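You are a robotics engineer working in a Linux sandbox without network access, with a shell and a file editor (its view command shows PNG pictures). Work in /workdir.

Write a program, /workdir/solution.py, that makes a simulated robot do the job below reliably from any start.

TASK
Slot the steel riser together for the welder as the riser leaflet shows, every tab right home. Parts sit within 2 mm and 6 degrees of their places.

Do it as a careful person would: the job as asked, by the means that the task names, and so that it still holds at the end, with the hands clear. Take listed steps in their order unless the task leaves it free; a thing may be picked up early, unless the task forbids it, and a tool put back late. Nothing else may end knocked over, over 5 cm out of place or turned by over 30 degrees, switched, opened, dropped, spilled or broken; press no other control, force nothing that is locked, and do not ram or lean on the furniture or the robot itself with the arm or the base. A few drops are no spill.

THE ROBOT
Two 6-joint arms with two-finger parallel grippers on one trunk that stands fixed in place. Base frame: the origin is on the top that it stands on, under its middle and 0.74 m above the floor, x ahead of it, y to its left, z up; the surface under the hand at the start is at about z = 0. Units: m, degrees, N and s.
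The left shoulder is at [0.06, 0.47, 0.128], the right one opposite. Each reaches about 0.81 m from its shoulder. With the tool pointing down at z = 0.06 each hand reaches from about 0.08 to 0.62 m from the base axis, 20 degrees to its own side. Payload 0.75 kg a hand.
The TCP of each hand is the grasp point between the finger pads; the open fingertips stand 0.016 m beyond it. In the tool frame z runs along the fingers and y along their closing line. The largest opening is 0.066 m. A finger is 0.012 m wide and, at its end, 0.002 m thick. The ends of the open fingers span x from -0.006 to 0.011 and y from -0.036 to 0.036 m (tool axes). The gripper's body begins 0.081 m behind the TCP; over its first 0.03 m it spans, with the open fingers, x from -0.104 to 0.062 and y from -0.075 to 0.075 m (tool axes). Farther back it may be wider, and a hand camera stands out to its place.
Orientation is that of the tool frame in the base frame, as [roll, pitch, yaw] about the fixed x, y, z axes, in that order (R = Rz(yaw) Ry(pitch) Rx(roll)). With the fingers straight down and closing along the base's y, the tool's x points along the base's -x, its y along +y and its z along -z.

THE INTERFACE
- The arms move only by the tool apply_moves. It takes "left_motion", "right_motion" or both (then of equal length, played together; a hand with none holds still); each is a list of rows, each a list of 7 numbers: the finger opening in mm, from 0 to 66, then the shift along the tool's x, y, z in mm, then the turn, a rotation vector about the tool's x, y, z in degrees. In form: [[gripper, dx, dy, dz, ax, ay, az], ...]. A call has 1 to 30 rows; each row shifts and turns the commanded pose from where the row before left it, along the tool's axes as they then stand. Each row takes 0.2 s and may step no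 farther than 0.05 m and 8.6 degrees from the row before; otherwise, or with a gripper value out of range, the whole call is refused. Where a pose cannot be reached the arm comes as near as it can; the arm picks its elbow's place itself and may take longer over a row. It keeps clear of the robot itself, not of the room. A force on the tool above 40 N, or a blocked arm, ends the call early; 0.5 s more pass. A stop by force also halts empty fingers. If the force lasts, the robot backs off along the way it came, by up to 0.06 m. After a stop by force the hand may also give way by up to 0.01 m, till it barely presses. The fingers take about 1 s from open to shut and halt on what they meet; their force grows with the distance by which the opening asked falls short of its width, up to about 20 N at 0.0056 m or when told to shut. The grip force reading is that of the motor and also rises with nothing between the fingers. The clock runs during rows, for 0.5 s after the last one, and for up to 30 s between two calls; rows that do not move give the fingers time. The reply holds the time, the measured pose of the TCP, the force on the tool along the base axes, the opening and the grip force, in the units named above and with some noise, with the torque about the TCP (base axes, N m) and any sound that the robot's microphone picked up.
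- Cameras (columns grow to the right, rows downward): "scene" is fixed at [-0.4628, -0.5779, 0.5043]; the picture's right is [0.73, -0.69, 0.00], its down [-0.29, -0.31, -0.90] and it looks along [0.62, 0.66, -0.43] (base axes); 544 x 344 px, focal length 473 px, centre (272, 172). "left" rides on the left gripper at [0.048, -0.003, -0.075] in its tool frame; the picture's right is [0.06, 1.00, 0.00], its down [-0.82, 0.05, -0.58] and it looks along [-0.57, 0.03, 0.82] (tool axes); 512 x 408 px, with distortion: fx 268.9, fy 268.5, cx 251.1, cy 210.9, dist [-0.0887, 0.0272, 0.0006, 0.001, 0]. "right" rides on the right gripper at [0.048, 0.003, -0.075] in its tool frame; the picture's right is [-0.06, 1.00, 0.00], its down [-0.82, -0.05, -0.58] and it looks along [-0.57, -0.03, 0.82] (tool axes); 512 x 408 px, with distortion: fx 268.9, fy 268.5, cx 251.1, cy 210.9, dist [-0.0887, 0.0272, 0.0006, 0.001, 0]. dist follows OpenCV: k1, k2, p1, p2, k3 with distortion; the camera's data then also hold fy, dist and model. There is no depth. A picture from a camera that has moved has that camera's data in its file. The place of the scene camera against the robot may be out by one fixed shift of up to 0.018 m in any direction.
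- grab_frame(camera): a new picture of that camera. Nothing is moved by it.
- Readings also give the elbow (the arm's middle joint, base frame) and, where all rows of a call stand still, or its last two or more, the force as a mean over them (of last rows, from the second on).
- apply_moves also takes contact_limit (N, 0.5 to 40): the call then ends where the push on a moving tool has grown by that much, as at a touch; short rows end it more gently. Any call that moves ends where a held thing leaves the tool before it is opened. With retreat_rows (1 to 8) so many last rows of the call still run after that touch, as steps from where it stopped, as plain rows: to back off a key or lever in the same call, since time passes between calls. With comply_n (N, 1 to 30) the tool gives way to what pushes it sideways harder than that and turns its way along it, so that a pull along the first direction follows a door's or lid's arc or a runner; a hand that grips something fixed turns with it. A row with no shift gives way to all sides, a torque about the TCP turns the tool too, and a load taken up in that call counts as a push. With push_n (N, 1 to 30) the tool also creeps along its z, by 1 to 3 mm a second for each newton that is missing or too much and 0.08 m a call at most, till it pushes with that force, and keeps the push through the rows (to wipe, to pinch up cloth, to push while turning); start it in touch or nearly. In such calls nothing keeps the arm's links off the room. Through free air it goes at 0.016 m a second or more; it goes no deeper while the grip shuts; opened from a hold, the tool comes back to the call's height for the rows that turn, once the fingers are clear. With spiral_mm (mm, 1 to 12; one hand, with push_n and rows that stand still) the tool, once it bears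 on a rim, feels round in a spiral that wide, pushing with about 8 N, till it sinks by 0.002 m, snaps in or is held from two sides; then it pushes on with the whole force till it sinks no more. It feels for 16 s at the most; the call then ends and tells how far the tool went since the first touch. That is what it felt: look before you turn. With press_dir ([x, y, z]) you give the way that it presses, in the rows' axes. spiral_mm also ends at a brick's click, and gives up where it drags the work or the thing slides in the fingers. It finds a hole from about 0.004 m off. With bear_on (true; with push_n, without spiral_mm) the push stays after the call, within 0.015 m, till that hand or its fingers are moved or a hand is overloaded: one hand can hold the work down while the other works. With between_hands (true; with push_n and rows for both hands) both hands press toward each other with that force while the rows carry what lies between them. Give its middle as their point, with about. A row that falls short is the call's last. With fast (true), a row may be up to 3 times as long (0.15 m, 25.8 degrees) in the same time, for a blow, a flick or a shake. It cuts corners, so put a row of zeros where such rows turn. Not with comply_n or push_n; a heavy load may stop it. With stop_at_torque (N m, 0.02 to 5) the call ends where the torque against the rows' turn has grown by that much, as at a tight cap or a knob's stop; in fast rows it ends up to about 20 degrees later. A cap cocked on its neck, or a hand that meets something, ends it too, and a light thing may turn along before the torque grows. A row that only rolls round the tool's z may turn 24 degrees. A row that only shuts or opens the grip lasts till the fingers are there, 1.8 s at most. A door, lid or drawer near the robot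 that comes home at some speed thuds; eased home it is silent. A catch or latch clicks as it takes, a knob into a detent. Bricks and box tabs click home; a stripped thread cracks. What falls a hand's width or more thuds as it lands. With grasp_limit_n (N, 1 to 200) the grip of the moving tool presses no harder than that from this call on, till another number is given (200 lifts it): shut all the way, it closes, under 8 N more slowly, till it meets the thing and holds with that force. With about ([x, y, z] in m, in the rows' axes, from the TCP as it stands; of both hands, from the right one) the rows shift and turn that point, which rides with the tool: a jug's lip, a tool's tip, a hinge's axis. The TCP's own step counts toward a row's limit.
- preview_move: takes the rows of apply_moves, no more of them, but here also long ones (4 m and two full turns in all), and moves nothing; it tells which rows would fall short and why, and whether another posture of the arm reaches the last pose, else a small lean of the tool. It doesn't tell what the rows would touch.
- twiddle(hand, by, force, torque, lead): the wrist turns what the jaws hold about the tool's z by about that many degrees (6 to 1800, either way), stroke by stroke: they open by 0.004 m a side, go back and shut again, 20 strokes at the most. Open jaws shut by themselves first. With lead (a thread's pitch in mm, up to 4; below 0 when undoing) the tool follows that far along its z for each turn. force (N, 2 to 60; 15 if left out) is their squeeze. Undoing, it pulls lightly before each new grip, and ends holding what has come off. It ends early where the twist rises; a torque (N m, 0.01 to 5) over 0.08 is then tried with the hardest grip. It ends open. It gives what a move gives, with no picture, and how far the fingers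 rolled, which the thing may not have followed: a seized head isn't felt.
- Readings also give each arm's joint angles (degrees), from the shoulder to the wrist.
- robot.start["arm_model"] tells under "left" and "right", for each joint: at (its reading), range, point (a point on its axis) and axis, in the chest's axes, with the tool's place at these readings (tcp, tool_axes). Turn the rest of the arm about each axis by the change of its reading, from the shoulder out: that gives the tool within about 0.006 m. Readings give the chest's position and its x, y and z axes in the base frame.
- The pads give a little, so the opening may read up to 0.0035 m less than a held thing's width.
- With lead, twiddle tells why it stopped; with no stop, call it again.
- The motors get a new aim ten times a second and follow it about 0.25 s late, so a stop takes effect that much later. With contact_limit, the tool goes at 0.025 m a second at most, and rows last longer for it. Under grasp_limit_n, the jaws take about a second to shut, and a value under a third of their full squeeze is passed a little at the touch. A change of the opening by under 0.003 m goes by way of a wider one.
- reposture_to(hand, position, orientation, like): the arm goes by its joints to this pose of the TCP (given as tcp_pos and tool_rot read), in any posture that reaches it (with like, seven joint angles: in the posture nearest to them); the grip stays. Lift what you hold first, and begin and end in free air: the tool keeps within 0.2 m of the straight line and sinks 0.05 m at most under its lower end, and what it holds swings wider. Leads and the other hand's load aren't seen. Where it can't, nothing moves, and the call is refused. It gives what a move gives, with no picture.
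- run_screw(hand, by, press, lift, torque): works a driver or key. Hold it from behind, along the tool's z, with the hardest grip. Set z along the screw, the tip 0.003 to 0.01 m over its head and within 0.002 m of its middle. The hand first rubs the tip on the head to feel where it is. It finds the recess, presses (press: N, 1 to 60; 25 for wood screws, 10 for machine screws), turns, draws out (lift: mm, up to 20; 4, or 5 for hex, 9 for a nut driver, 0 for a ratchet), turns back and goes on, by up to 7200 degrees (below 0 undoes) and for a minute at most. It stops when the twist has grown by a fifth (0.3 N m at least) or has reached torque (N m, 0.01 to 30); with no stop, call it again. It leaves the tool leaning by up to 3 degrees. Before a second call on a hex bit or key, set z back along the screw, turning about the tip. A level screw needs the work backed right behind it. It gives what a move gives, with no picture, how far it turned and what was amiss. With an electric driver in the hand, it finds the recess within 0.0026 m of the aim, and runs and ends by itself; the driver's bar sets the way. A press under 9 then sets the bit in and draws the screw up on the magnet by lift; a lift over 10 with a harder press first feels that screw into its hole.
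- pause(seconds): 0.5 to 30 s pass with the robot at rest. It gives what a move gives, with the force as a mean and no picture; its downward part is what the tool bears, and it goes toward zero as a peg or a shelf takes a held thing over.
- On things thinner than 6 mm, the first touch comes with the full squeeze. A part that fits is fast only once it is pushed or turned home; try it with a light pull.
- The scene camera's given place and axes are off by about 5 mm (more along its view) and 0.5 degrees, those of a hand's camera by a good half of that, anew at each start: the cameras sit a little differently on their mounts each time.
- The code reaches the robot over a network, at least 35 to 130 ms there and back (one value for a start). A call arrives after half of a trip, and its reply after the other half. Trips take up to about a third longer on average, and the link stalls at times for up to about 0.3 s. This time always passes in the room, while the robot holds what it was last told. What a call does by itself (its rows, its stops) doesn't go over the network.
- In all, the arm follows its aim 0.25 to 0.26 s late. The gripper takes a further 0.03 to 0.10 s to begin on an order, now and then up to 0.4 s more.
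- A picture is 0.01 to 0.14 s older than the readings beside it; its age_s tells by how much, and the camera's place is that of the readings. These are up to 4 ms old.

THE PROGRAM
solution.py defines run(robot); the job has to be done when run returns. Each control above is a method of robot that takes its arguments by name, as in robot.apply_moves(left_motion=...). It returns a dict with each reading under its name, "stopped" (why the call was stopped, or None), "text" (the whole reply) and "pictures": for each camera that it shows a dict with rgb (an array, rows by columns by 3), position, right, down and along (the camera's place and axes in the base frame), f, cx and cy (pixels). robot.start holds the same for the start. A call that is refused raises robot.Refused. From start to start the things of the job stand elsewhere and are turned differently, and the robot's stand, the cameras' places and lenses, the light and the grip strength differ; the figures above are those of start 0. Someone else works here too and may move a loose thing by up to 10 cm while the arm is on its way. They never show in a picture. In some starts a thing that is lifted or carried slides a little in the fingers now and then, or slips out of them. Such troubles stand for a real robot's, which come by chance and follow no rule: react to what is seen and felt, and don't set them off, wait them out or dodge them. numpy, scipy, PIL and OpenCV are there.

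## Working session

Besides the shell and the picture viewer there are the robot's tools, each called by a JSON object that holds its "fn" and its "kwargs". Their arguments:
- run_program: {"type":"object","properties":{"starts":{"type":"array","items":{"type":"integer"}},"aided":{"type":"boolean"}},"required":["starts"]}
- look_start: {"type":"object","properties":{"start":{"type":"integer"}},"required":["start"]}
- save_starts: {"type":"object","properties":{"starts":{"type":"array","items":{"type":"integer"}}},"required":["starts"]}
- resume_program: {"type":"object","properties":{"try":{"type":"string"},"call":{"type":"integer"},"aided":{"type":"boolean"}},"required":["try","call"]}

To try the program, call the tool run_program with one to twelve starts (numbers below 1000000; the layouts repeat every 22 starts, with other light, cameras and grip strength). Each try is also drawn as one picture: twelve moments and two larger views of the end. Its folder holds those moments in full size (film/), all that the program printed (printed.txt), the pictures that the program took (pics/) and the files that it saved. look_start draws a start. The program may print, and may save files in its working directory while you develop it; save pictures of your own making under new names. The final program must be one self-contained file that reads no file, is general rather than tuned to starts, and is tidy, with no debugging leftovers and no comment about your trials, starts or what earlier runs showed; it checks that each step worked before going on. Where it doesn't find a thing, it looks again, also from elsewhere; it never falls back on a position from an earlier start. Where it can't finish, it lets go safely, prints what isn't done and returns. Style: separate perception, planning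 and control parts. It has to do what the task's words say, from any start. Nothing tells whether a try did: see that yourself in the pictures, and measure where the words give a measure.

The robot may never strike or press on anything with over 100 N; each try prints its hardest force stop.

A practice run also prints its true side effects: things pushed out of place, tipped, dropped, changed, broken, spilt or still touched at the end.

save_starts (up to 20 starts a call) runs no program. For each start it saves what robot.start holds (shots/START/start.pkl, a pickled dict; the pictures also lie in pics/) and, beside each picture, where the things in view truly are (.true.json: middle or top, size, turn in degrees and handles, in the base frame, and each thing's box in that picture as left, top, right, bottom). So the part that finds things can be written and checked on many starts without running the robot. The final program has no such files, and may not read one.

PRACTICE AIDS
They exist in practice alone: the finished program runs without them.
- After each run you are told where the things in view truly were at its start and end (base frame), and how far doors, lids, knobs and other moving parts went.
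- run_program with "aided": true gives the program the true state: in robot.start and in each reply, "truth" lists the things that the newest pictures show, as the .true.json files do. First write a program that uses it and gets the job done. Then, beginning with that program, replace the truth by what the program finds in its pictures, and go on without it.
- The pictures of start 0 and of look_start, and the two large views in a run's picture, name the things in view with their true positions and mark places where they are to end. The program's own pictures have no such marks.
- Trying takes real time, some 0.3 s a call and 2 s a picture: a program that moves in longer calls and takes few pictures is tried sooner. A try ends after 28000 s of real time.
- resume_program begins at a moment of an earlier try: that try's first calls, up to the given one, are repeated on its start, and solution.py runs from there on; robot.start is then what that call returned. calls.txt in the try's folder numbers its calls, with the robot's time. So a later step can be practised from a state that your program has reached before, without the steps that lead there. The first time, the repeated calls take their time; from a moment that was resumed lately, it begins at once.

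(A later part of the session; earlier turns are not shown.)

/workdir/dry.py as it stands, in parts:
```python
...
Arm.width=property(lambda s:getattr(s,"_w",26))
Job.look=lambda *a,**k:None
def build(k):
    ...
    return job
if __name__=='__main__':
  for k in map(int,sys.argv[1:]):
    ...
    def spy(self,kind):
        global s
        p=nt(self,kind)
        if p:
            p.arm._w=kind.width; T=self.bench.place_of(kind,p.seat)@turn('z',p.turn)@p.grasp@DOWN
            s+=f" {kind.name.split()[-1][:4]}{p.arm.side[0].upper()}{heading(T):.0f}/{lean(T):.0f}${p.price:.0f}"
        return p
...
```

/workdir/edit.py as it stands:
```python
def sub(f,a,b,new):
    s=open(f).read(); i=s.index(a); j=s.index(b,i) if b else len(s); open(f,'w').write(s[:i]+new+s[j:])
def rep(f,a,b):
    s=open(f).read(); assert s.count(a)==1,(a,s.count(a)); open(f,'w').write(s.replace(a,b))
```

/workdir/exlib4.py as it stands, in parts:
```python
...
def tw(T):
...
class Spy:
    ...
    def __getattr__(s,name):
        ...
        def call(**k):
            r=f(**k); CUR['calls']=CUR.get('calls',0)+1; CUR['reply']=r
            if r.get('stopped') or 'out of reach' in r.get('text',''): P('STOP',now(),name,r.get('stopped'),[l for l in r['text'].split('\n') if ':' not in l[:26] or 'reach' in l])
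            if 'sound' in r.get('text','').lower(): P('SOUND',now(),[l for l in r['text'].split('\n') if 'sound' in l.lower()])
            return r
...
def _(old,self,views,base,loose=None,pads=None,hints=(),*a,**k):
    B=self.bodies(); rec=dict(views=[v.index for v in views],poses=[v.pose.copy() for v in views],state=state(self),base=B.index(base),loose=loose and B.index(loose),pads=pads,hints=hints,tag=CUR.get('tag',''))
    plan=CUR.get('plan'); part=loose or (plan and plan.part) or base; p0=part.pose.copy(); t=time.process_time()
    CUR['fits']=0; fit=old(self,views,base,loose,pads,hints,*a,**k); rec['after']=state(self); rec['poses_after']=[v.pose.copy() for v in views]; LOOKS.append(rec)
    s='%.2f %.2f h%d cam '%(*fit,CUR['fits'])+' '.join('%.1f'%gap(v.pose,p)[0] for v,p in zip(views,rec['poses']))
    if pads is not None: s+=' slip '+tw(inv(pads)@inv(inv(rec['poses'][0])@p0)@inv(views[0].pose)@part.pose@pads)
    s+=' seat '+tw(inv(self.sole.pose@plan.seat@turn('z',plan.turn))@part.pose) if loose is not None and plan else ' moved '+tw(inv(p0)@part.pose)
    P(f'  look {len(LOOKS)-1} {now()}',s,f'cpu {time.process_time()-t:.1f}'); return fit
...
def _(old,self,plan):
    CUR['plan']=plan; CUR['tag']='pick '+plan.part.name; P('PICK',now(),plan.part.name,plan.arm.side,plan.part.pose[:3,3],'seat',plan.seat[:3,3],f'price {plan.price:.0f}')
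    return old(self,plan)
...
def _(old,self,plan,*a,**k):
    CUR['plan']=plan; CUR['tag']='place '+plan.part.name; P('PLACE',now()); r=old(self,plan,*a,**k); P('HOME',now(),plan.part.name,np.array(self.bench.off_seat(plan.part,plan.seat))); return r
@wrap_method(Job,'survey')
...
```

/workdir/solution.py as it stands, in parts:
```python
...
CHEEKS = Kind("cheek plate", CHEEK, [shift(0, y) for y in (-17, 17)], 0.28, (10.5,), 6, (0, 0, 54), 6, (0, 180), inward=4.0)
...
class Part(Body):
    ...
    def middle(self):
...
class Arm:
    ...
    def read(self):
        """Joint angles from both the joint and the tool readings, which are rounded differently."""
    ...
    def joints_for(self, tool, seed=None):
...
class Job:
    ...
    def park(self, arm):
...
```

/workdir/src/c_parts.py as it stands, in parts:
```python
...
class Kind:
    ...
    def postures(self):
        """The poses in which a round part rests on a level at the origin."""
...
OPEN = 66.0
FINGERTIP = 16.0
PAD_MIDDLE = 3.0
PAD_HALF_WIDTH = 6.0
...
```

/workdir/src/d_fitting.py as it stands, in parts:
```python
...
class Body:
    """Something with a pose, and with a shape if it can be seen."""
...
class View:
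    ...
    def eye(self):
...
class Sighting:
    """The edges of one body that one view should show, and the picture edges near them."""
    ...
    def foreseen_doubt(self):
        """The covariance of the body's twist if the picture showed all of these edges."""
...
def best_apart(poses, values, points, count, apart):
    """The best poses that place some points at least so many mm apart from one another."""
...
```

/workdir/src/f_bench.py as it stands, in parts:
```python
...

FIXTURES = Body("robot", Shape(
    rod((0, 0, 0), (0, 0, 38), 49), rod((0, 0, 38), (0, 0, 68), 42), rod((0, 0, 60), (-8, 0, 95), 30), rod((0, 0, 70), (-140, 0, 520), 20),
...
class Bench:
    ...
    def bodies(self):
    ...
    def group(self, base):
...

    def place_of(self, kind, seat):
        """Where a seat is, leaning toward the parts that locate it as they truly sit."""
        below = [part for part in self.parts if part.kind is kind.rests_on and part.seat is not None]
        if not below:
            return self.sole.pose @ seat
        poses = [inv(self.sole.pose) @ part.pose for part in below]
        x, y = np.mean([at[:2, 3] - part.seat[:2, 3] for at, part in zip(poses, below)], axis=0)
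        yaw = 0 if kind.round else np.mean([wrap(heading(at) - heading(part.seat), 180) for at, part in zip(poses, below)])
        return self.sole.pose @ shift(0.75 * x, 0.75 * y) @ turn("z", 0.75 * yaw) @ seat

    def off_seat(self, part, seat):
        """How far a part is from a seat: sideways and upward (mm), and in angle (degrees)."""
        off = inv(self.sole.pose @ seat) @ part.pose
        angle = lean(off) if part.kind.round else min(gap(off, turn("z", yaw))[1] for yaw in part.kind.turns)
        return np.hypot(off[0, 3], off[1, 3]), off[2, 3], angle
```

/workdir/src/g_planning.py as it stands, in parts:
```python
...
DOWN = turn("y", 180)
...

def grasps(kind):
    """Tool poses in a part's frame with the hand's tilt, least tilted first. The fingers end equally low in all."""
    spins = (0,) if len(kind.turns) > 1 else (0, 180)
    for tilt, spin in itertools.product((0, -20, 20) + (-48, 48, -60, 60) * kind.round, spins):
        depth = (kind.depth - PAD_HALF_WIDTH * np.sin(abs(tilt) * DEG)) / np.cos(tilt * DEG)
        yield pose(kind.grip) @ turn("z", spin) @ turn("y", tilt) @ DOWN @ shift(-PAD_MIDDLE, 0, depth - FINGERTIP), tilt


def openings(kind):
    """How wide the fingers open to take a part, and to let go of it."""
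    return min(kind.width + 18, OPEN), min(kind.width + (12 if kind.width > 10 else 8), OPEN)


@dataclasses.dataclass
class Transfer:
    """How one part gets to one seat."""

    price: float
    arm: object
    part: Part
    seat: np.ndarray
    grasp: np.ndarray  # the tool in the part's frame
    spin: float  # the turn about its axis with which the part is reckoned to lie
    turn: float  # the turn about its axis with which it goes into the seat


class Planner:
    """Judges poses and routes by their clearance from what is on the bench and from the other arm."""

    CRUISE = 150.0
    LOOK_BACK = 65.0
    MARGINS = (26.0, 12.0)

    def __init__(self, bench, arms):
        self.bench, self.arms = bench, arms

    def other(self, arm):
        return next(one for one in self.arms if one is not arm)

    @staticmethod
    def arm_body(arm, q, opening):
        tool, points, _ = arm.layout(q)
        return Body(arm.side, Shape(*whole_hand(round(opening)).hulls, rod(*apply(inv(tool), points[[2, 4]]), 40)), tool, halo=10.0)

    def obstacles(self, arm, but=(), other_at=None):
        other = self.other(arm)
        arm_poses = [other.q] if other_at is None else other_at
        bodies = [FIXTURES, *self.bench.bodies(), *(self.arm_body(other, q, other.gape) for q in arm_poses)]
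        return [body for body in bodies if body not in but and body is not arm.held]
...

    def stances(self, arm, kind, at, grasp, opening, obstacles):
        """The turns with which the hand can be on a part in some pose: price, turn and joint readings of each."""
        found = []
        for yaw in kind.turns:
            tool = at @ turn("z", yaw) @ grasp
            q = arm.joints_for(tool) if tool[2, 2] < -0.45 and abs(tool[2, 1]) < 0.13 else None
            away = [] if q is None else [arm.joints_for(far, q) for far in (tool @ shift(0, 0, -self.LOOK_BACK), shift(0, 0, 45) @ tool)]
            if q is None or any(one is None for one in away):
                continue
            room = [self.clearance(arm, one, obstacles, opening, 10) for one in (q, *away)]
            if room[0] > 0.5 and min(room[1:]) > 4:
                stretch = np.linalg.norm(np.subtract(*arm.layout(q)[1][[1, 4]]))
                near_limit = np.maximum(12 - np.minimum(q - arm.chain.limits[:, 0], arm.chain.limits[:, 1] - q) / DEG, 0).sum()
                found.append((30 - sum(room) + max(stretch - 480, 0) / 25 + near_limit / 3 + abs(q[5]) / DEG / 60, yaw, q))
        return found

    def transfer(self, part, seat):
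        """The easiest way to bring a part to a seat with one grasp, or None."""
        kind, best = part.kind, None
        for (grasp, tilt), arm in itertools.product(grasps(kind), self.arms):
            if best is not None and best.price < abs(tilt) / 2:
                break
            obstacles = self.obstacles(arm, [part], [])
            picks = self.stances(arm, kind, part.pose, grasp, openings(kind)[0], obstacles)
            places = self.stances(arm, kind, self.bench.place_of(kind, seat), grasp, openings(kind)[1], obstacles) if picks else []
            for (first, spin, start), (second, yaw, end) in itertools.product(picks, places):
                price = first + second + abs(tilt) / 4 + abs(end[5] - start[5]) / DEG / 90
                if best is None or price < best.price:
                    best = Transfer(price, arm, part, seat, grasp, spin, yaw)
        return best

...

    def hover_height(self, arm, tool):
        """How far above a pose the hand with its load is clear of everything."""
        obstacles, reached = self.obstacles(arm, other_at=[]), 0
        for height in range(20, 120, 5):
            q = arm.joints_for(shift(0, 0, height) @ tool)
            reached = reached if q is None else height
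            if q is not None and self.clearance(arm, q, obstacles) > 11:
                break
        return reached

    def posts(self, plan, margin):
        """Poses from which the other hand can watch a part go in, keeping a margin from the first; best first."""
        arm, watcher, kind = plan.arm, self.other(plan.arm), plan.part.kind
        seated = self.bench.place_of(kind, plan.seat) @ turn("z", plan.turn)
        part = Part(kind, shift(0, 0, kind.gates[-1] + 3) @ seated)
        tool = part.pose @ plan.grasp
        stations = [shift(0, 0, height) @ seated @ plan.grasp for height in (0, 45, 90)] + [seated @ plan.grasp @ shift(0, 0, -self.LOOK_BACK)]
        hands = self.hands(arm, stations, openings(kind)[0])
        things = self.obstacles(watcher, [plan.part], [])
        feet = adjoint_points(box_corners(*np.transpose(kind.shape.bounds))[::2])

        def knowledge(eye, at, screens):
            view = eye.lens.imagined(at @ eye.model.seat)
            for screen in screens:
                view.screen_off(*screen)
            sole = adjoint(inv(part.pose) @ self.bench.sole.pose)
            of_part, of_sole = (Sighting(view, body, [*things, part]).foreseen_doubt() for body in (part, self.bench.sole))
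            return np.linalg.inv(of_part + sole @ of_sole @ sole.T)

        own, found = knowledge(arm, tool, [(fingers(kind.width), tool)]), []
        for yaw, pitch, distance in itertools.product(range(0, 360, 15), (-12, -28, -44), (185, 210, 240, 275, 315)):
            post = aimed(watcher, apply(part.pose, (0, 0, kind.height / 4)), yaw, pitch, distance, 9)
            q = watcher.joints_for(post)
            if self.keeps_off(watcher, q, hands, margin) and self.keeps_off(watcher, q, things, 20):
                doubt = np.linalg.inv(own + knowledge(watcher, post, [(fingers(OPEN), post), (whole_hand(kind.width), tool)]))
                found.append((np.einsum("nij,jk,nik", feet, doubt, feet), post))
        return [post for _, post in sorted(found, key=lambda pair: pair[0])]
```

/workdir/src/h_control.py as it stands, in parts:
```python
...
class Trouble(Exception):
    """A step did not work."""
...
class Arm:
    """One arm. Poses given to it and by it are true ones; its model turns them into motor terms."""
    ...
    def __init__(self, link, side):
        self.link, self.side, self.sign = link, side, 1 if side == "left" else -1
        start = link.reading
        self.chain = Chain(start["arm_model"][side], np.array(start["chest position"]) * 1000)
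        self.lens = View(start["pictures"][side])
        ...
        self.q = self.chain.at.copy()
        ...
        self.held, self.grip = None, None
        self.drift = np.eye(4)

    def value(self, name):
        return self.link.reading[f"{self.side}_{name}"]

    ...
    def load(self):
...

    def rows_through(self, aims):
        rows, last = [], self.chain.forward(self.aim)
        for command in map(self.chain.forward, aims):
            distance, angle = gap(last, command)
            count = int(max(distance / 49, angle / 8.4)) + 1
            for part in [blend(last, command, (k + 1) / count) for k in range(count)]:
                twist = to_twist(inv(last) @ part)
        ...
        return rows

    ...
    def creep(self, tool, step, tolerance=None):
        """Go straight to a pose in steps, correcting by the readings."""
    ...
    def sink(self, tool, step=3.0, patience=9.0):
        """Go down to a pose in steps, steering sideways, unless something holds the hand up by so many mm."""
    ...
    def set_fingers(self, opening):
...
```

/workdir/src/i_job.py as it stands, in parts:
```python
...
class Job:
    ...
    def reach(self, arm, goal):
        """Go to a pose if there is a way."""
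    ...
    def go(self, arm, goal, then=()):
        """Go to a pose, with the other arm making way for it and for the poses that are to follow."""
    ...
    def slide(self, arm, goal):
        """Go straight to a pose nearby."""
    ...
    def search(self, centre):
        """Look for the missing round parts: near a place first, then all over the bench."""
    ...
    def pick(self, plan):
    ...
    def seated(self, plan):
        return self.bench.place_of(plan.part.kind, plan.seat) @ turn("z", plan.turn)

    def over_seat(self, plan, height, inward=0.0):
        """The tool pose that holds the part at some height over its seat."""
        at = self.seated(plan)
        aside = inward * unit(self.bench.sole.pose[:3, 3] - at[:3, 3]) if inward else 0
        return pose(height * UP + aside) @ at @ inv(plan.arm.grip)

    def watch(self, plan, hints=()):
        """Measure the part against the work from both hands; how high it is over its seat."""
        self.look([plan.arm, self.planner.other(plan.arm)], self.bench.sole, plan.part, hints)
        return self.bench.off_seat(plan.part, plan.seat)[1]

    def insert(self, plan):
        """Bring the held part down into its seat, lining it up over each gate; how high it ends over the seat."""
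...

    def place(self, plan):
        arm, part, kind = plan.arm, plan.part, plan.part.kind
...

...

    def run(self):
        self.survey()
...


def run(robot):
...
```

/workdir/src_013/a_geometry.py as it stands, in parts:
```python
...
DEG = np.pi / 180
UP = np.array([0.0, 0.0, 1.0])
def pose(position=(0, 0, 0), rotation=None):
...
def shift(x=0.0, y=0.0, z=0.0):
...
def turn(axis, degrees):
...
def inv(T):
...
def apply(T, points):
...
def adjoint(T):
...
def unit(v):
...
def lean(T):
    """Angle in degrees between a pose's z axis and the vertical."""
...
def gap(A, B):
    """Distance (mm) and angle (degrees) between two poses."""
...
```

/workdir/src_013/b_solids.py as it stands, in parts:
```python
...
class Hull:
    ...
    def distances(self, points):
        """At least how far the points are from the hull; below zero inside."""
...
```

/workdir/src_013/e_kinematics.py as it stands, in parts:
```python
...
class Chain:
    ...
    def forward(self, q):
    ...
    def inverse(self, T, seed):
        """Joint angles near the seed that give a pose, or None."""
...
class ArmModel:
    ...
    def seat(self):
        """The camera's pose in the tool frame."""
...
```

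```bash
cd /workdir && cp -r src src_021 && cat > e1.py <<'E'
from edit import *
g='src/g_planning.py'
sub(g,'def grasps(kind):','def openings(kind)','''def grasps(kind, tilts):
    """Tool poses in a part's frame with the hand's tilt from its axis. The fingers stop short of what it rests on."""
    for tilt, spin in itertools.product(tilts, (0,) if len(kind.turns) > 1 else (0, 180)):
        room = kind.depth if abs(tilt) < 90 else kind.height - kind.grip[2] - 1.5
        depth = kind.depth if abs(tilt) == 90 else (room - PAD_HALF_WIDTH * np.sin(abs(tilt) * DEG)) / abs(np.cos(tilt * DEG))
        yield pose(kind.grip) @ turn("z", spin) @ turn("y", tilt) @ DOWN @ shift(-PAD_MIDDLE, 0, depth - FINGERTIP), tilt


''')
sub(g,'@dataclasses.dataclass','class Planner','''@dataclasses.dataclass
class Transfer:
    """How one part gets to one seat."""

    price: float
    arm: object
    part: Part
    base: Body  # the sole plate, a rack or the table
    seat: np.ndarray  # in the frame of the base
    grasp: np.ndarray  # the tool in the part's frame
    spin: float  # the turn about its axis with which the part is reckoned to lie
    turn: float  # the turn about its axis with which it goes into the seat


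''')
rep(g,'''        self.bench, self.arms = bench, arms
''','''        self.bench, self.arms = bench, arms
        self.setbacks = []  # the arms and joint readings with which something went wrong
''')
rep(g,'''                found.append((30 - sum(room) + max(stretch - 480, 0) / 25 + near_limit / 3 + abs(q[5]) / DEG / 60, yaw, q))
''','''                price = 30 - sum(room) + max(stretch - 480, 0) / 25 + near_limit / 3 + abs(q[5]) / DEG / 60
                found.append((price + 15 * self.bad_luck(arm, q), yaw, q))
''')
rep(g,'''    def stances(self''','''    def bad_luck(self, arm, q):
        return sum(one is arm and np.abs(q - then).max() < 18 * DEG for one, then in self.setbacks)

    def stances(self''')
sub(g,'    def transfer(self','    def hover_height','''    def holds(self, part, tilts):
        """The ways in which a hand can hold a part: arm, grasp, tilt, and the stances from which it is taken."""
        holder = next((arm for arm in self.arms if arm.held is part), None)
        if holder is not None:
            yield holder, inv(holder.grip), 0, lambda: [(0.0, 0, holder.q)]
        for (grasp, tilt), arm in itertools.product(grasps(part.kind, tilts), self.arms) if holder is None else ():
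            yield arm, grasp, tilt, functools.partial(self.stances, arm, part.kind, part.pose, grasp, openings(part.kind)[0], self.obstacles(arm, [part], []))

    def transfer(self, part, base, seat, tilts=None):
        """The easiest way to bring a part to a seat with one grasp, or None."""
        kind, best = part.kind, None
        for arm, grasp, tilt, stances in self.holds(part, tilts or (0, -20, 20) + (-48, 48, -60, 60) * kind.round):
            if best is not None and best.price < abs(tilt) / 2:
                break
            picks, obstacles = stances(), self.obstacles(arm, [part], [])
            places = self.stances(arm, kind, self.bench.place_of(kind, base, seat), grasp, openings(kind)[1], obstacles) if picks else []
            options = [(first + second + abs(tilt) / 4 + abs(end[5] - start[5]) / DEG / 90, spin, yaw, start, end)
                       for (first, spin, start), (second, yaw, end) in itertools.product(picks, places)]
            for price, spin, yaw, start, end in sorted(options, key=lambda option: option[0]):
                if best is not None and price >= best.price:
                    break
                if arm.clear_of_itself(start) and arm.clear_of_itself(end):
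                    best = Transfer(price, arm, part, base, seat, grasp, spin, yaw)
        return best

    def next_transfer(self, kind):
        """The first transfer of the best pairing of a kind's spare parts with its empty seats, or None."""
        parts, seats = [arm.held for arm in self.arms if arm.held] or self.bench.spare(kind), self.bench.empty_seats(kind)
        table = [[self.transfer(part, self.bench.sole, seat) for seat in seats] for part in parts]
        prices = np.array([[1e3 if plan is None else plan.price for plan in row] for row in table]).reshape(len(parts), len(seats))
        plans = [table[i][j] for i, j in zip(*linear_sum_assignment(prices))]
        return min(filter(None, plans), key=lambda plan: plan.price, default=None)

    def free_spots(self, part):
        """Places on the table with room for a part, roomiest and handiest first."""
        places = np.array([(x, side * y, 0.0) for x in range(-20, 260, 15) for y in range(110, 380, 15) for side in (-1, 1)])
        others = [body for body in (FIXTURES, *self.bench.bodies()) if body is not part]
        room = np.min([hull.distances(apply(inv(body.pose), places + 3 * UP)) for body in others for hull in body.shape.hulls], axis=0)
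        room -= np.linalg.norm(np.subtract(*part.shape.bounds)) / 2
        merit = np.minimum(room, 35) - np.abs(np.abs(places[:, 1]) - 200) / 8
        poses = np.array([pose(place) for place in places[room > 8]]).reshape(-1, 4, 4)
        return best_apart(poses, merit[room > 8], np.zeros((1, 3)), 4, 70)

    def shunt(self, part):
        """A transfer to a free spot on the table from which the part can be brought to its seat, or None."""
        kind, plans = part.kind, []
        for spot in self.free_spots(part):
            for at in [spot @ posture for posture in kind.postures()["standing"] + kind.postures()["lying"][::2]]:
                first = self.transfer(part, TABLE, at, (0, -20, 20) + (-48, 48, -90, 90, -135, 135) * kind.round)
                before, part.pose = part.pose, at
                onward = first and self.transfer(part, self.bench.sole, self.bench.empty_seats(kind)[0])
                part.pose = before
                plans += [(first.price + onward.price, first)] if onward else []
            if plans:
                return min(plans, key=lambda pair: pair[0])[1]
        return None

''')
rep(g,'seated = self.bench.place_of(kind, plan.seat) @','seated = self.bench.place_of(kind, plan.base, plan.seat) @')
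rep(g,'''            sole = adjoint(inv(part.pose) @ self.bench.sole.pose)
            of_part, of_sole = (Sighting(view, body, [*things, part]).foreseen_doubt() for body in (part, self.bench.sole))
            return np.linalg.inv(of_part + sole @ of_sole @ sole.T)
''','''            base = adjoint(inv(part.pose) @ plan.base.pose)
            of_part, of_base = (Sighting(view, body, [*things, part]).foreseen_doubt() for body in (part, plan.base))
            return np.linalg.inv(of_part + base @ of_base @ base.T)
''')
f='src/f_bench.py'
rep(f,'''FIXTURES = Body(''','''TABLE = Body("table")
FIXTURES = Body(''')
sub(f,'    def place_of(','        poses = [inv(','''    def spare(self, kind):
        return [part for part in self.parts if part.kind is kind and part.seat is None]

    def empty_seats(self, kind):
        return [seat for seat in kind.seats if not any(part.seat is seat for part in self.parts)]

    def place_of(self, kind, base, seat):
        """Where a seat is, leaning toward the parts that locate it as they truly sit."""
        below = [part for part in self.parts if part.kind is kind.rests_on and part.seat is not None and part.base is base]
        if not below:
            return base.pose @ seat
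''')
rep(f,'''    def off_seat(self, part, seat):''','''    @staticmethod
    def off_seat(part, base, seat):''')
rep(f,'off = inv(self.sole.pose @ seat) @ part.pose','off = inv(base.pose @ seat) @ part.pose')
h='src/h_control.py'
rep(h,'''    def rows_through(self, aims):
        rows, last = [], self.chain.forward(self.aim)
        for command in map(self.chain.forward, aims):
            distance, angle = gap(last, command)
            count = int(max(distance / 49, angle / 8.4)) + 1
''','''    def clear_of_itself(self, q):
        """Does the robot let the arm take a posture near its own foot, with some mm to spare?"""
        tool, key = self.chain.forward(q), tuple(np.round(q / DEG / 2))
        to_foot = (self.chain.points[0] - tool[:3, 3]) * (1, 1, 0)
        if np.linalg.norm(to_foot) < 270 and key not in self.previews:
            end = self.chain.inverse(pose(8 * unit(to_foot) - 10 * UP) @ tool, q)
            rows = [] if end is None else self.rows_through(np.linspace(self.aim, end, 9)[1:], 100)
            self.previews[key] = rows and "fall short" not in self.link.robot.preview_move(**{f"{self.side}_motion": rows})["text"]
        return self.previews.get(key, True)

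    def rows_through(self, aims, stride=1):
        rows, last = [], self.chain.forward(self.aim)
        for command in map(self.chain.forward, aims):
            distance, angle = gap(last, command)
            count = int(max(distance / 49, angle / 8.4) / stride) + 1
''')
rep(h,'''        self.drift = np.eye(4)

    def value''','''        self.drift = np.eye(4)
        self.previews = {}

    def value''')
j='src/i_job.py'
rep(j,'self.bench.place_of(plan.part.kind, plan.seat)','self.bench.place_of(plan.part.kind, plan.base, plan.seat)')
rep(j,'unit(self.bench.sole.pose[:3, 3] - at[:3, 3]) if inward else 0','unit(plan.base.pose[:3, 3] - at[:3, 3]) if inward and plan.base is self.bench.sole else 0')
rep(j,'''self.bench.sole, plan.part, hints)
        return self.bench.off_seat(plan.part, plan.seat)[1]''','''plan.base, plan.part, hints)
        return self.bench.off_seat(plan.part, plan.base, plan.seat)[1]''')
sub(j,'    def place(self, plan):','    def run(self):','''    def bring_over(self, plan):
        plan.arm.drift = np.eye(4)
        low = self.over_seat(plan, 0, plan.part.kind.inward)
        self.go(plan.arm, shift(0, 0, self.planner.hover_height(plan.arm, low)) @ low, [low])

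    def let_go(self, plan):
        arm = plan.arm
        arm.held, plan.part.base = None, None if plan.base is TABLE else plan.base
        arm.set_fingers(openings(plan.part.kind)[1])
        arm.creep(arm.tool @ shift(0, 0, -18), 6)
        self.slide(arm, arm.tool @ shift(0, 0, -30))

    def set_down(self, plan):
        """Lower the held part till the table bears it."""
        self.bring_over(plan)
        plan.arm.creep(self.over_seat(plan, 8), 7)
        if plan.arm.sink(self.over_seat(plan, -12), 2.0, 5.0):
            raise Trouble(f"the {plan.part.name} did not come down on the table")
        self.let_go(plan)
        plan.part.pose = self.seated(plan)

    def place(self, plan):
        part, watcher = plan.part, self.planner.other(plan.arm)
        watcher.opening = OPEN
        self.bring_over(plan)
        if not any(self.reach(watcher, post) for margin in (20, 10) for post in self.planner.posts(plan, margin)[:12]):
            raise Trouble("the other hand finds no place to watch from")
        self.watch(plan)
        if not any(self.insert(plan) < 2.5 for _ in range(3)):
            raise Trouble(f"the {part.name} does not go home")
        self.let_go(plan)
        self.watch(plan, [self.seated(plan)])
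        aside, above, angle = self.bench.off_seat(part, plan.base, plan.seat)
        if above > 1.3 or angle > 4:
            raise Trouble(f"the {part.name} is not home")
        part.seat = plan.seat if plan.base is self.bench.sole else None

    def carry_out(self, plan):
        if plan.arm.held is None:
            self.pick(plan)
        (self.set_down if plan.base is TABLE else self.place)(plan)

    def fit_one(self, kind):
        left = len(self.bench.empty_seats(kind))
        for _ in range(4):
            plan = self.planner.next_transfer(kind) or next(filter(None, map(self.planner.shunt, self.bench.spare(kind))), None)
            if plan is None:
                raise Trouble(f"no {kind.name} can be brought to its seat")
            try:
                self.carry_out(plan)
            except Astray as astray:
                if not (astray.body is plan.part and kind.round and plan.arm.held is None):
                    raise
                self.bench.parts.remove(plan.part)
                self.search(plan.part.middle)
            if len(self.bench.empty_seats(kind)) < left:
                return
        raise Trouble(f"no {kind.name} went home")

''')
x='exlib4.py'
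rep(x,"tw(inv(self.sole.pose@plan.seat@turn('z',plan.turn))@part.pose)","tw(inv(plan.base.pose@plan.seat@turn('z',plan.turn))@part.pose)")
rep(x,"self.bench.off_seat(plan.part,plan.seat)","self.bench.off_seat(plan.part,plan.base,plan.seat)")
rep(x,"r=f(**k); CUR['calls']=CUR.get('calls',0)+1; CUR['reply']=r","r=f(**k); CUR['calls']=CUR.get('calls',0)+1\n            if name=='preview_move': return r\n            CUR['reply']=r")
rep(x,"plan.seat[:3,3],f'price","plan.base.name,plan.seat[:3,3],f'lean {lean(plan.part.pose@turn(\"z\",plan.spin)@plan.grasp@DOWN):.0f} price")
d='dry.py'
rep(d,"place_of(kind,p.seat)","place_of(kind,p.base,p.seat)")
rep(d,"Job.look=","""def cl(self,q):
    T=self.chain.forward(q); foot=self.chain.points[0]*(1,1,0)+(0,5*self.sign,40)
    return min(np.linalg.norm(apply(T,np.array(c[:3])*(1,s,1))-foot)-c[3] for s in (1,-1) for c in ((2,33,-5,133),(-5,41,-70,151),(-92,15,-153,135),(0,20,-152,144)))>12
Arm.clear_of_itself=cl
_sink=Arm.sink
Arm.sink=lambda self,tool,step=3.0,patience=9.0:_sink(self,tool if patience>6 else shift(0,0,12)@tool,step,patience) and patience>6
_shunt=Planner.shunt
def shunt(self,part):
    global s
    t=time.time(); p=_shunt(self,part); s+=f' SHUNT {p and (p.arm.side,p.seat[:3,3].round(),p.seat[:3,2].round(1),round(p.price))} {time.time()-t:.0f}s'; return p
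Planner.shunt=shunt
Job.look=""")
E
python e1.py && time python dry.py 7 11 20
```

```text
7: bushR75/0$9[13:-60/44] bushR90/20$16[25:-45/44] gussR0/0$5[19:-45/44] gussR0/0$7[27:-45/44] platL-90/0$8[12:120/44] platL-90/0$8[9:60/44] webL0/0$11[17:90/44] webL0/0$11[25:90/44] platR90/0$7[22:-45/44] bossR-90/60$27[113:-90/44] SHUNT None 75s !no brass pilot can be brought to its seat!  cpu 115 sim 366
11: bushR75/0$8[17:-60/44] bushR90/20$16[28:-45/44] gussR0/0$5[22:-45/44] gussR0/0$7[28:-45/44] platL-90/0$8[14:135/44] platL-90/0$8[17:135/44] webL0/0$11[21:90/44] webL0/0$11[27:90/44] platR90/0$7[28:-135/44] SHUNT ('right', array([-14., 189.,  15.]), array([-0.5,  0.9,  0. ]), 50) 1s !the fingers did not shut on the tall boss!  piloR90/0$13[36:-90/44] cpu 35 sim 370
20: bushR90/0$9[20:-135/44] bushR75/20$16[33:-165/44] gussR0/0$5[25:-135/44] gussR0/0$7[31:-165/44] platL-90/0$9[15:135/44] SHUNT None 3s !no cheek plate can be brought to its seat!  webL0/0$11[20:90/44] webL0/0$11[24:90/44] platR90/0$7[32:-165/44] bossR75/0$8[30:-105/44] piloR90/48$24[98:180/28] cpu 34 sim 369
real	3m5.995s
user	3m7.024s
sys	0m0.295s
```

```bash
cd /workdir && cat > n11.py <<'E'
exec(open('dry.py').read().split("if __name__")[0])
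out=[]
for k in range(22):
    job=build(k); pl=job.planner
    for part in job.bench.parts:
        for arm in job.arms:
            r=np.linalg.norm((part.middle-arm.chain.points[0])[:2])
            if r<185:
                n=0
                for grasp,tilt in grasps(part.kind,(0,-20,20)+(-48,48,-60,60,-90,90)*part.kind.round):
                    for price,yaw,q in pl.stances(arm,part.kind,part.pose,grasp,openings(part.kind)[0],pl.obstacles(arm,[part],[])):
                        if yaw%30==0: out.append((k,part.name,round(r),arm.side,tilt,yaw,round(price),openings(part.kind)[0],q.round(4).tolist())); n+=1
                print(k,part.name,part.middle.round(),round(r),n,end=' | ')
print(len(out))
open('ex9.py','w').write('CASES='+repr(out)+'''
import pickle,re
def run(robot):
    job=Job(robot); res=[]
    for a in job.arms: job.park(a)
    for c in CASES[int(robot.start['right_tcp_pos'][0]*1e4)%1::1]:
        arm=job.arms[c[3]=='right']; q=np.array(c[-1]); arm.opening=c[-2]; tool=arm.chain.forward(q); f=unit((arm.chain.points[0]-tool[:3,3])*(1,1,0))
        qs=[arm.chain.inverse(pose(d*(f-UP))@tool,q) for d in (-15,-10,-5,0,5,10,15)]
        if any(x is None for x in qs): continue
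        rows=arm.rows_through([*np.linspace(arm.aim,qs[0],9)[1:],*qs[1:]],100)
        res.append((c,robot.preview_move(**{c[3]+'_motion':rows})['text']))
    pickle.dump(res,open('pv.pkl','wb'))
''')
E
python n11.py; cat src/*.py ex9.py > solution.py
```

```text
0 cheek plate [106. 336.  70.] 142 6 | 1 short bush [ 168. -375.   19.] 144 38 | 1 cheek plate [141. 347.  70.] 148 6 | 1 cheek plate [123. 304.  70.] 177 6 | 2 short bush [  14. -345.   19.] 133 24 | 2 tall boss [ 138. -339.   21.] 152 39 | 2 cheek plate [161. 358.  70.] 151 6 | 3 cheek plate [188. 339.  70.] 183 6 | 4 cheek plate [140. 339.  70.] 153 6 | 5 short bush [ 193. -375.   19.] 163 46 | 5 cheek plate [165. 355.  70.] 156 6 | 7 brass pilot [  75. -342.   18.] 129 18 | 7 cheek plate [171. 334.  70.] 175 6 | 8 short bush [ 191. -354.   19.] 175 52 | 8 cheek plate [114. 322.  70.] 158 6 | 9 brass pilot [  66. -319.   18.] 151 42 | 9 cheek plate [112. 330.  70.] 149 6 | 10 tall boss [ 207. -391.   21.] 167 46 | 11 short bush [ 158. -325.   19.] 175 45 | 13 short bush [ 178. -389.   19.] 143 38 | 13 tall boss [  57. -313.   21.] 157 46 | 13 cheek plate [ 81. 326.  70.] 145 6 | 14 tall boss [ 186. -397.   21.] 146 43 | 14 brass pilot [  58. -312.   18.] 158 45 | 15 tall boss [ 175. -335.   21.] 177 48 | 16 cheek plate [129. 356.  70.] 133 6 | 16 cheek plate [133. 310.  70.] 176 6 | 17 tall boss [   4. -304.   21.] 175 49 | 17 cheek plate [158. 348.  70.] 157 6 | 18 short bush [  60. -341.   19.] 129 12 | 18 tall boss [ 176. -351.   21.] 166 46 | 18 cheek plate [155. 346.  70.] 156 6 | 19 short bush [  98. -317.   19.] 157 41 | 19 short bush [  32. -339.   19.] 134 27 | 19 cheek plate [189. 350.  70.] 176 5 | 20 tall boss [ 193. -372.   21.] 165 50 | 20 cheek plate [131. 328.  70.] 159 6 | 21 brass pilot [ 115.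 -322.   18.] 158 43 | 21 cheek plate [ 90. 339.  70.] 134 6 | 21 cheek plate [107. 296.  70.] 180 6 | 951
```

{"fn": "run_program", "kwargs": {"starts": [4], "aided": true}}

```text
start 4: the program ran to its end; ended at 77 s after 953 calls; force stops 0; side effects: none; picture: runs/023_start4/film.png
truly, at the start (base frame, m): cheek plate middle [0.139, 0.34, 0.045], turned 12.0 degrees; cross web middle [0.159, 0.25, 0.04], turned 12.0 degrees; tabbed gusset middle [0.102, -0.111, 0.034], turned 1.0 degrees; short bush middle [0.018, 0.219, 0.011], turned -52.0 degrees; cheek plate middle [0.149, 0.295, 0.045], turned 12.0 degrees; cross web middle [0.168, 0.205, 0.04], turned 12.0 degrees; tabbed gusset middle [0.103, -0.157, 0.034], turned 1.0 degrees; short bush middle [-0.001, -0.294, 0.011], turned 72.0 degrees; slotted top plate middle [0.167, -0.157, 0.021], turned -89.0 degrees; tall boss middle [0.241, -0.186, 0.014], turned -67.0 degrees; brass pilot middle [0.236, 0.028, 0.02], turned 152.0 degrees; riser leaflet middle [0.386, 0.018, 0.133], turned -92.0 degrees; plate rack middle [0.154, 0.272, 0.008], turned -78.0 degrees; slotted sole plate middle [0.13, 0.05, 0.006], turned -90.0 degrees; bush rack middle [0.101, -0.173, 0.009], turned -89.0 degrees; blue heel post middle [0.328, -0.438, 0.027], turned -90.0 degrees
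truly, at the end (base frame, m): cheek plate middle [0.139, 0.34, 0.045], turned 12.0 degrees; cross web middle [0.159, 0.25, 0.04], turned 12.0 degrees; tabbed gusset middle [0.102, -0.111, 0.034], turned 1.0 degrees; short bush middle [0.018, 0.219, 0.011], turned -52.0 degrees; cheek plate middle [0.149, 0.295, 0.045], turned 12.0 degrees; cross web middle [0.168, 0.205, 0.04], turned 12.0 degrees; tabbed gusset middle [0.103, -0.157, 0.034], turned 1.0 degrees; short bush middle [-0.001, -0.294, 0.011], turned 72.0 degrees; slotted top plate middle [0.167, -0.157, 0.021], turned -89.0 degrees; tall boss middle [0.241, -0.186, 0.014], turned -67.0 degrees; brass pilot middle [0.236, 0.028, 0.02], turned 152.0 degrees; plate rack middle [0.154, 0.272, 0.008], turned -78.0 degrees; bush rack middle [0.101, -0.173, 0.009], turned -89.0 degrees; slotted sole plate middle [0.13, 0.05, 0.006], turned -90.0 degrees; riser leaflet middle [0.386, 0.018, 0.133], turned -92.0 degrees; post rack middle [0.355, -0.492, 0.01], turned -90.0 degrees
```

```bash
cd /workdir && cat > n12.py <<'E'
import pickle,re,collections
res=pickle.load(open('runs/023_start4/pv.pkl','rb'))
G=collections.defaultdict(lambda:collections.defaultdict(list))
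for c,t in res:
    m=re.search(r'short: row ([\d, ]+) \(',t); bad=[int(x) for x in m.group(1).split(',')] if m else []
    first=min([b for b in bad if b>=8],default=15); G[c[:3]][c[4]].append(((first-9)*5-15,c[5],c[6]))
for k,d in G.items():
    if k[2]<160 or 'cheek' in k[1]: print(k,' '.join(f"{t}:{max(v,key=lambda x:(x[0],-x[2]))[0]}(${max(v,key=lambda x:(x[0],-x[2]))[2]})" for t,v in d.items()))
E
python n12.py
```

```text
(0, 'cheek plate', 142) 0:-5($1) -20:0($2) 20:-5($1)
(1, 'short bush', 144) 0:5($0) -20:15($5) 20:15($0) -48:15($5) 48:15($0) -60:15($6)
(1, 'cheek plate', 148) 0:5($1) -20:10($3) 20:10($0)
(1, 'cheek plate', 177) 0:15($1) -20:15($1) 20:15($0)
(2, 'short bush', 133) 0:0($0) -20:5($5) 20:15($0) -48:5($8) 48:15($0) -60:15($8)
(2, 'tall boss', 152) 0:15($0) -20:15($5) 20:15($0) -48:15($4) 48:15($0) -60:15($6)
(2, 'cheek plate', 151) 0:-5($1) -20:0($2) 20:0($1)
(3, 'cheek plate', 183) 0:15($1) -20:15($1) 20:15($0)
(4, 'cheek plate', 153) 0:0($1) -20:0($2) 20:0($1)
(5, 'cheek plate', 156) 0:0($1) -20:5($2) 20:5($1)
(7, 'brass pilot', 129) 0:-10($3) -20:5($5) 20:15($0) -48:0($13) 48:0($8) -60:-20($13)
(7, 'cheek plate', 175) 0:15($1) -20:15($1) 20:15($0)
(8, 'cheek plate', 158) 0:10($1) -20:10($2) 20:10($1)
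(9, 'brass pilot', 151) 0:10($0) -20:15($3) 20:15($0) -48:15($3) 48:15($4) -60:15($9)
(9, 'cheek plate', 149) 0:0($1) -20:0($2) 20:0($1)
(13, 'short bush', 143) 0:5($0) -20:15($5) 20:15($0) -48:15($5) 48:15($0) -60:15($5)
(13, 'tall boss', 157) 0:10($0) -20:15($3) 20:15($0) -48:15($5) 48:15($3) -60:15($11)
(13, 'cheek plate', 145) 0:-5($1) -20:0($2) 20:0($1)
(14, 'tall boss', 146) 0:15($0) -20:10($3) 20:15($0) -48:15($6) 48:15($0) -60:0($5)
(14, 'brass pilot', 158) 0:10($0) -20:15($3) 20:15($0) -48:15($3) 48:15($3) -60:-5($4)
(16, 'cheek plate', 133) 0:-15($2) -20:-15($2) 20:-15($1)
(16, 'cheek plate', 176) 0:15($1) -20:15($2) 20:15($1)
(17, 'cheek plate', 157) 0:5($1) -20:10($3) 20:10($0)
(18, 'short bush', 129) 0:5($0) -20:-5($7) 20:15($0) -48:10($12) 48:15($2) -60:-15($14)
(18, 'cheek plate', 156) 0:10($1) -20:15($3) 20:15($0)
(19, 'short bush', 157) 0:10($0) -20:15($3) 20:15($0) -48:15($3) 48:15($2) -60:15($6)
(19, 'short bush', 134) 0:5($0) -20:5($5) 20:15($0) -48:15($10) 48:15($0) -60:-5($8)
(19, 'cheek plate', 176) 0:15($0) -20:15($1) 20:15($0)
(20, 'cheek plate', 159) 0:5($1) -20:5($2) 20:5($1)
(21, 'brass pilot', 158) 0:15($0) -20:15($3) 20:15($0) -48:15($3) 48:15($0) -60:15($4)
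(21, 'cheek plate', 134) 0:-10($1) -20:-5($2) 20:-5($1)
(21, 'cheek plate', 180) 0:15($1) -20:15($2) 20:15($1)
```

```bash
cd /workdir && cat > n11.py <<'E'
exec(open('dry.py').read().split("if __name__")[0])
out=[]
for k in (0,2,13,16,21):
    job=build(k); pl=job.planner; arm=job.arms[0]
    part=min([p for p in job.bench.parts if p.kind is CHEEKS],key=lambda p:-p.middle[1])
    foot=apply(inv(part.pose),arm.chain.points[0]); s=-np.sign(foot[0]); print(k,foot)
    for off,tilt,spin,op,roll in itertools.product((0,17,45),(0,-20,20,-35,35),(0,180),(12,24),(0,8)):
        tool=part.pose@shift(s*off,0,54)@turn('x',roll*np.sign(foot[1]))@turn('y',s*tilt)@turn('z',spin)@DOWN@shift(-3,0,-10)
        q=arm.joints_for(tool)
        if q is not None: out.append((k,off,tilt,'left',spin,roll,0,op,q.round(4).tolist()))
print(len(out))
open('ex9.py','w').write('CASES='+repr(out)+'''
import pickle,re
def run(robot):
    job=Job(robot); res=[]
    for a in job.arms: job.park(a)
    for c in CASES:
        arm=job.arms[c[3]=='right']; q=np.array(c[-1]); arm.opening=c[-2]; tool=arm.chain.forward(q); f=unit((arm.chain.points[0]-tool[:3,3])*(1,1,0))
        qs=[arm.chain.inverse(pose(d*f)@tool,q) for d in range(-24,31,3)]
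        if any(x is None for x in qs): continue
        rows=arm.rows_through([*np.linspace(arm.aim,qs[0],9)[1:],*qs[1:]],100)
        res.append((c,robot.preview_move(**{c[3]+'_motion':rows})['text']))
    pickle.dump(res,open('pv.pkl','wb'))
''')
E
python n11.py; cat src/*.py ex9.py > solution.py
cat > n12.py <<'E'
import pickle,re,collections
res=pickle.load(open('runs/024_start4/pv.pkl','rb'))
G=collections.defaultdict(dict)
for c,t in res:
    m=re.search(r'short: row ([\d, ]+) \(',t); bad=[int(x) for x in m.group(1).split(',')] if m else []
    first=min([b for b in bad if b>=8],default=27); G[c[0],c[1],c[4]][c[2],c[7],c[5]]=(first-9)*3-24
for k,d in G.items():
    print(k,' | '.join(f'{t}: '+' '.join(str(d.get((t,o,r),'x')) for o,r in ((24,0),(12,0),(24,8))) for t in (-35,-20,0,20,35)))
E
```

```text
0 [  2.25 141.85  63.9 ]
2 [-71.19 133.23  63.8 ]
13 [ -1.29 145.27  64.  ]
16 [-58.77 119.74  63.9 ]
21 [ 18.53 132.76  63.8 ]
600
```

{"fn": "run_program", "kwargs": {"starts": [4], "aided": true}}

```text
start 4: the program ran to its end; ended at 62 s after 602 calls; force stops 0; side effects: none; picture: runs/024_start4/film.png
truly, at the start (base frame, m): cheek plate middle [0.139, 0.34, 0.045], turned 12.0 degrees; cross web middle [0.159, 0.25, 0.04], turned 12.0 degrees; tabbed gusset middle [0.102, -0.111, 0.034], turned 1.0 degrees; short bush middle [0.018, 0.219, 0.011], turned -52.0 degrees; cheek plate middle [0.149, 0.295, 0.045], turned 12.0 degrees; cross web middle [0.168, 0.205, 0.04], turned 12.0 degrees; tabbed gusset middle [0.103, -0.157, 0.034], turned 1.0 degrees; short bush middle [-0.001, -0.294, 0.011], turned 72.0 degrees; slotted top plate middle [0.167, -0.157, 0.021], turned -89.0 degrees; tall boss middle [0.241,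 -0.186, 0.014], turned -67.0 degrees; brass pilot middle [0.236, 0.028, 0.02], turned 152.0 degrees; riser leaflet middle [0.386, 0.018, 0.133], turned -92.0 degrees; plate rack middle [0.154, 0.272, 0.008], turned -78.0 degrees; slotted sole plate middle [0.13, 0.05, 0.006], turned -90.0 degrees; bush rack middle [0.101, -0.173, 0.009], turned -89.0 degrees; blue heel post middle [0.328, -0.438, 0.027], turned -90.0 degrees
truly, at the end (base frame, m): cheek plate middle [0.139, 0.34, 0.045], turned 12.0 degrees; cross web middle [0.159, 0.25, 0.04], turned 12.0 degrees; tabbed gusset middle [0.102, -0.111, 0.034], turned 1.0 degrees; short bush middle [0.018, 0.219, 0.011], turned -52.0 degrees; cheek plate middle [0.149, 0.295, 0.045], turned 12.0 degrees; cross web middle [0.168, 0.205, 0.04], turned 12.0 degrees; tabbed gusset middle [0.103, -0.157, 0.034], turned 1.0 degrees; short bush middle [-0.001, -0.294, 0.011], turned 72.0 degrees; slotted top plate middle [0.167, -0.157, 0.021], turned -89.0 degrees; tall boss middle [0.241, -0.186, 0.014], turned -67.0 degrees; brass pilot middle [0.236, 0.028, 0.02], turned 152.0 degrees; plate rack middle [0.154, 0.272, 0.008], turned -78.0 degrees; bush rack middle [0.101, -0.173, 0.009], turned -89.0 degrees; slotted sole plate middle [0.13, 0.05, 0.006], turned -90.0 degrees; riser leaflet middle [0.386, 0.018, 0.133], turned -92.0 degrees; post rack middle [0.355, -0.492, 0.01], turned -90.0 degrees
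```

```bash
cd /workdir && python n12.py
```

```text
(0, 0, 0) -35: -12 -12 -6 | -20: -6 -6 -3 | 0: -3 -3 0 | 20: -3 -3 3 | 35: -6 -6 0
(0, 0, 180) -35: -9 -9 -6 | -20: -6 -6 -3 | 0: -3 -3 0 | 20: -3 -3 3 | 35: -9 -9 -3
(0, 17, 0) -35: -9 -9 -3 | -20: -3 -3 3 | 0: 0 0 3 | 20: -3 -3 3 | 35: -6 -6 0
(0, 17, 180) -35: -6 -6 0 | -20: 0 0 3 | 0: 0 0 3 | 20: -3 -3 3 | 35: -6 -6 0
(0, 45, 0) -35: -6 -6 -3 | -20: -6 -6 0 | 0: 0 0 3 | 20: 0 0 6 | 35: 3 3 6
(0, 45, 180) -35: -6 -6 0 | -20: -3 -3 0 | 0: 0 0 3 | 20: 0 0 6 | 35: 3 3 6
(2, 0, 0) -35: -12 -12 -6 | -20: -6 -6 0 | 0: -3 -3 3 | 20: 0 0 3 | 35: 3 3 3
(2, 0, 180) -35: -15 -15 -6 | -20: -9 -9 -3 | 0: -3 -3 0 | 20: 0 0 3 | 35: 3 3 3
(2, 17, 0) -35: -3 -3 6 | -20: 3 3 9 | 0: 6 6 12 | 20: 12 12 12 | 35: 12 12 12
(2, 17, 180) -35: -9 -9 0 | -20: 0 0 6 | 0: 6 6 12 | 20: 9 9 12 | 35: 12 12 12
(2, 45, 0) -35: 15 15 24 | -20: 24 24 30 | 0: 30 30 30 | 20: 30 30 30 | 35: 30 30 30
(2, 45, 180) -35: 9 9 21 | -20: 21 21 27 | 0: 27 27 30 | 20: 30 30 30 | 35: 30 30 30
(13, 0, 0) -35: -9 -9 -3 | -20: -6 -6 0 | 0: -3 -3 3 | 20: 0 0 6 | 35: -3 -3 3
(13, 0, 180) -35: -12 -12 -6 | -20: -6 -6 0 | 0: -3 -3 3 | 20: 0 0 6 | 35: 0 0 6
(13, 17, 0) -35: -6 -6 0 | -20: 0 0 6 | 0: 3 3 9 | 20: 0 0 6 | 35: 0 0 6
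(13, 17, 180) -35: -12 -12 -3 | -20: -3 -3 3 | 0: 3 3 9 | 20: 3 3 6 | 35: 0 0 6
(13, 45, 0) -35: 0 0 6 | -20: 3 3 6 | 0: 6 6 9 | 20: 6 6 9 | 35: 6 6 9
(13, 45, 180) -35: -3 -3 3 | -20: 3 3 6 | 0: 3 3 9 | 20: 6 6 9 | 35: 6 6 9
(16, 0, 0) -35: -24 -24 -18 | -20: -21 -21 -15 | 0: -18 -18 -15 | 20: -15 -15 -12 | 35: -12 -12 -12
(16, 0, 180) -35: -27 -27 -21 | -20: -21 -21 -18 | 0: -18 -18 -15 | 20: -15 -15 -12 | 35: -15 -15 -12
(16, 17, 0) -35: -21 -21 -12 | -20: -15 -15 -9 | 0: -9 -9 -6 | 20: -6 -6 -6 | 35: -6 -6 -3
(16, 17, 180) -35: -24 -24 -15 | -20: -15 -15 -9 | 0: -12 -12 -6 | 20: -6 -6 -6 | 35: -6 -6 -3
(16, 45, 0) -35: -3 -3 6 | -20: 6 6 9 | 0: 9 9 12 | 20: 15 15 15 | 35: 15 15 15
(16, 45, 180) -35: -9 -9 0 | -20: 0 0 6 | 0: 9 9 12 | 20: 12 12 15 | 35: 15 15 15
(21, 0, 0) -35: -18 -18 -12 | -20: -12 -12 -6 | 0: -9 -9 -6 | 20: -12 -12 -6 | 35: -15 -15 -9
(21, 0, 180) -35: -15 -15 -9 | -20: -9 -9 -6 | 0: -9 -9 -6 | 20: -12 -12 -6 | 35: -12 -12 -9
(21, 17, 0) -35: -12 -12 -6 | -20: -12 -12 -6 | 0: -9 -9 -6 | 20: -9 -9 -6 | 35: -9 -9 -6
(21, 17, 180) -35: -12 -12 -9 | -20: -12 -12 -6 | 0: -9 -9 -6 | 20: -9 -9 -6 | 35: -9 -9 -6
(21, 45, 0) -35: -18 -18 -12 | -20: -12 -12 -6 | 0: -6 -6 -3 | 20: -3 -3 0 | 35: -3 -3 0
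(21, 45, 180) -35: -15 -15 -9 | -20: -12 -12 -6 | 0: -6 -6 -3 | 20: -3 -3 0 | 35: 0 0 3
```

```bash
cd /workdir && sed -i "s/^print(len(out))/out=sorted([c for c in out if c[4]==0 and c[2] in (-20,0,20)],key=lambda c:c[-2]); print(len(out))/; s/q=np.array(c\[-1\]); arm.opening=c\[-2\];/q=np.array(c[-1]); (arm.opening!=c[-2]) and arm.set_fingers(c[-2]);/" n11.py && python n11.py && cat src/*.py ex9.py > solution.py && sed -i 's/024_/025_/; s/(-35,-20,0,20,35)/(-20,0,20)/' n12.py
```

```text
0 [  2.25 141.85  63.9 ]
2 [-71.19 133.23  63.8 ]
13 [ -1.29 145.27  64.  ]
16 [-58.77 119.74  63.9 ]
21 [ 18.53 132.76  63.8 ]
180
```

{"fn": "run_program", "kwargs": {"starts": [4], "aided": true}}

```text
start 4: the program ran to its end; ended at 26 s after 184 calls; force stops 0; side effects: none; picture: runs/025_start4/film.png
truly, at the start (base frame, m): cheek plate middle [0.139, 0.34, 0.045], turned 12.0 degrees; cross web middle [0.159, 0.25, 0.04], turned 12.0 degrees; tabbed gusset middle [0.102, -0.111, 0.034], turned 1.0 degrees; short bush middle [0.018, 0.219, 0.011], turned -52.0 degrees; cheek plate middle [0.149, 0.295, 0.045], turned 12.0 degrees; cross web middle [0.168, 0.205, 0.04], turned 12.0 degrees; tabbed gusset middle [0.103, -0.157, 0.034], turned 1.0 degrees; short bush middle [-0.001, -0.294, 0.011], turned 72.0 degrees; slotted top plate middle [0.167, -0.157, 0.021], turned -89.0 degrees; tall boss middle [0.241, -0.186, 0.014], turned -67.0 degrees; brass pilot middle [0.236, 0.028, 0.02], turned 152.0 degrees; riser leaflet middle [0.386, 0.018, 0.133], turned -92.0 degrees; plate rack middle [0.154, 0.272, 0.008], turned -78.0 degrees; slotted sole plate middle [0.13, 0.05, 0.006], turned -90.0 degrees; bush rack middle [0.101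, -0.173, 0.009], turned -89.0 degrees; blue heel post middle [0.328, -0.438, 0.027], turned -90.0 degrees
truly, at the end (base frame, m): cheek plate middle [0.139, 0.34, 0.045], turned 12.0 degrees; cross web middle [0.159, 0.25, 0.04], turned 12.0 degrees; tabbed gusset middle [0.102, -0.111, 0.034], turned 1.0 degrees; short bush middle [0.018, 0.219, 0.011], turned -52.0 degrees; cheek plate middle [0.149, 0.295, 0.045], turned 12.0 degrees; cross web middle [0.168, 0.205, 0.04], turned 12.0 degrees; tabbed gusset middle [0.103, -0.157, 0.034], turned 1.0 degrees; short bush middle [-0.001, -0.294, 0.011], turned 72.0 degrees; slotted top plate middle [0.167, -0.157, 0.021], turned -89.0 degrees; tall boss middle [0.241, -0.186, 0.014], turned -67.0 degrees; brass pilot middle [0.236, 0.028, 0.02], turned 152.0 degrees; plate rack middle [0.154, 0.272, 0.008], turned -78.0 degrees; bush rack middle [0.101, -0.173, 0.009], turned -89.0 degrees; slotted sole plate middle [0.13, 0.05, 0.006], turned -90.0 degrees; riser leaflet middle [0.386, 0.018, 0.133], turned -92.0 degrees; post rack middle [0.355, -0.492, 0.01], turned -90.0 degrees
```

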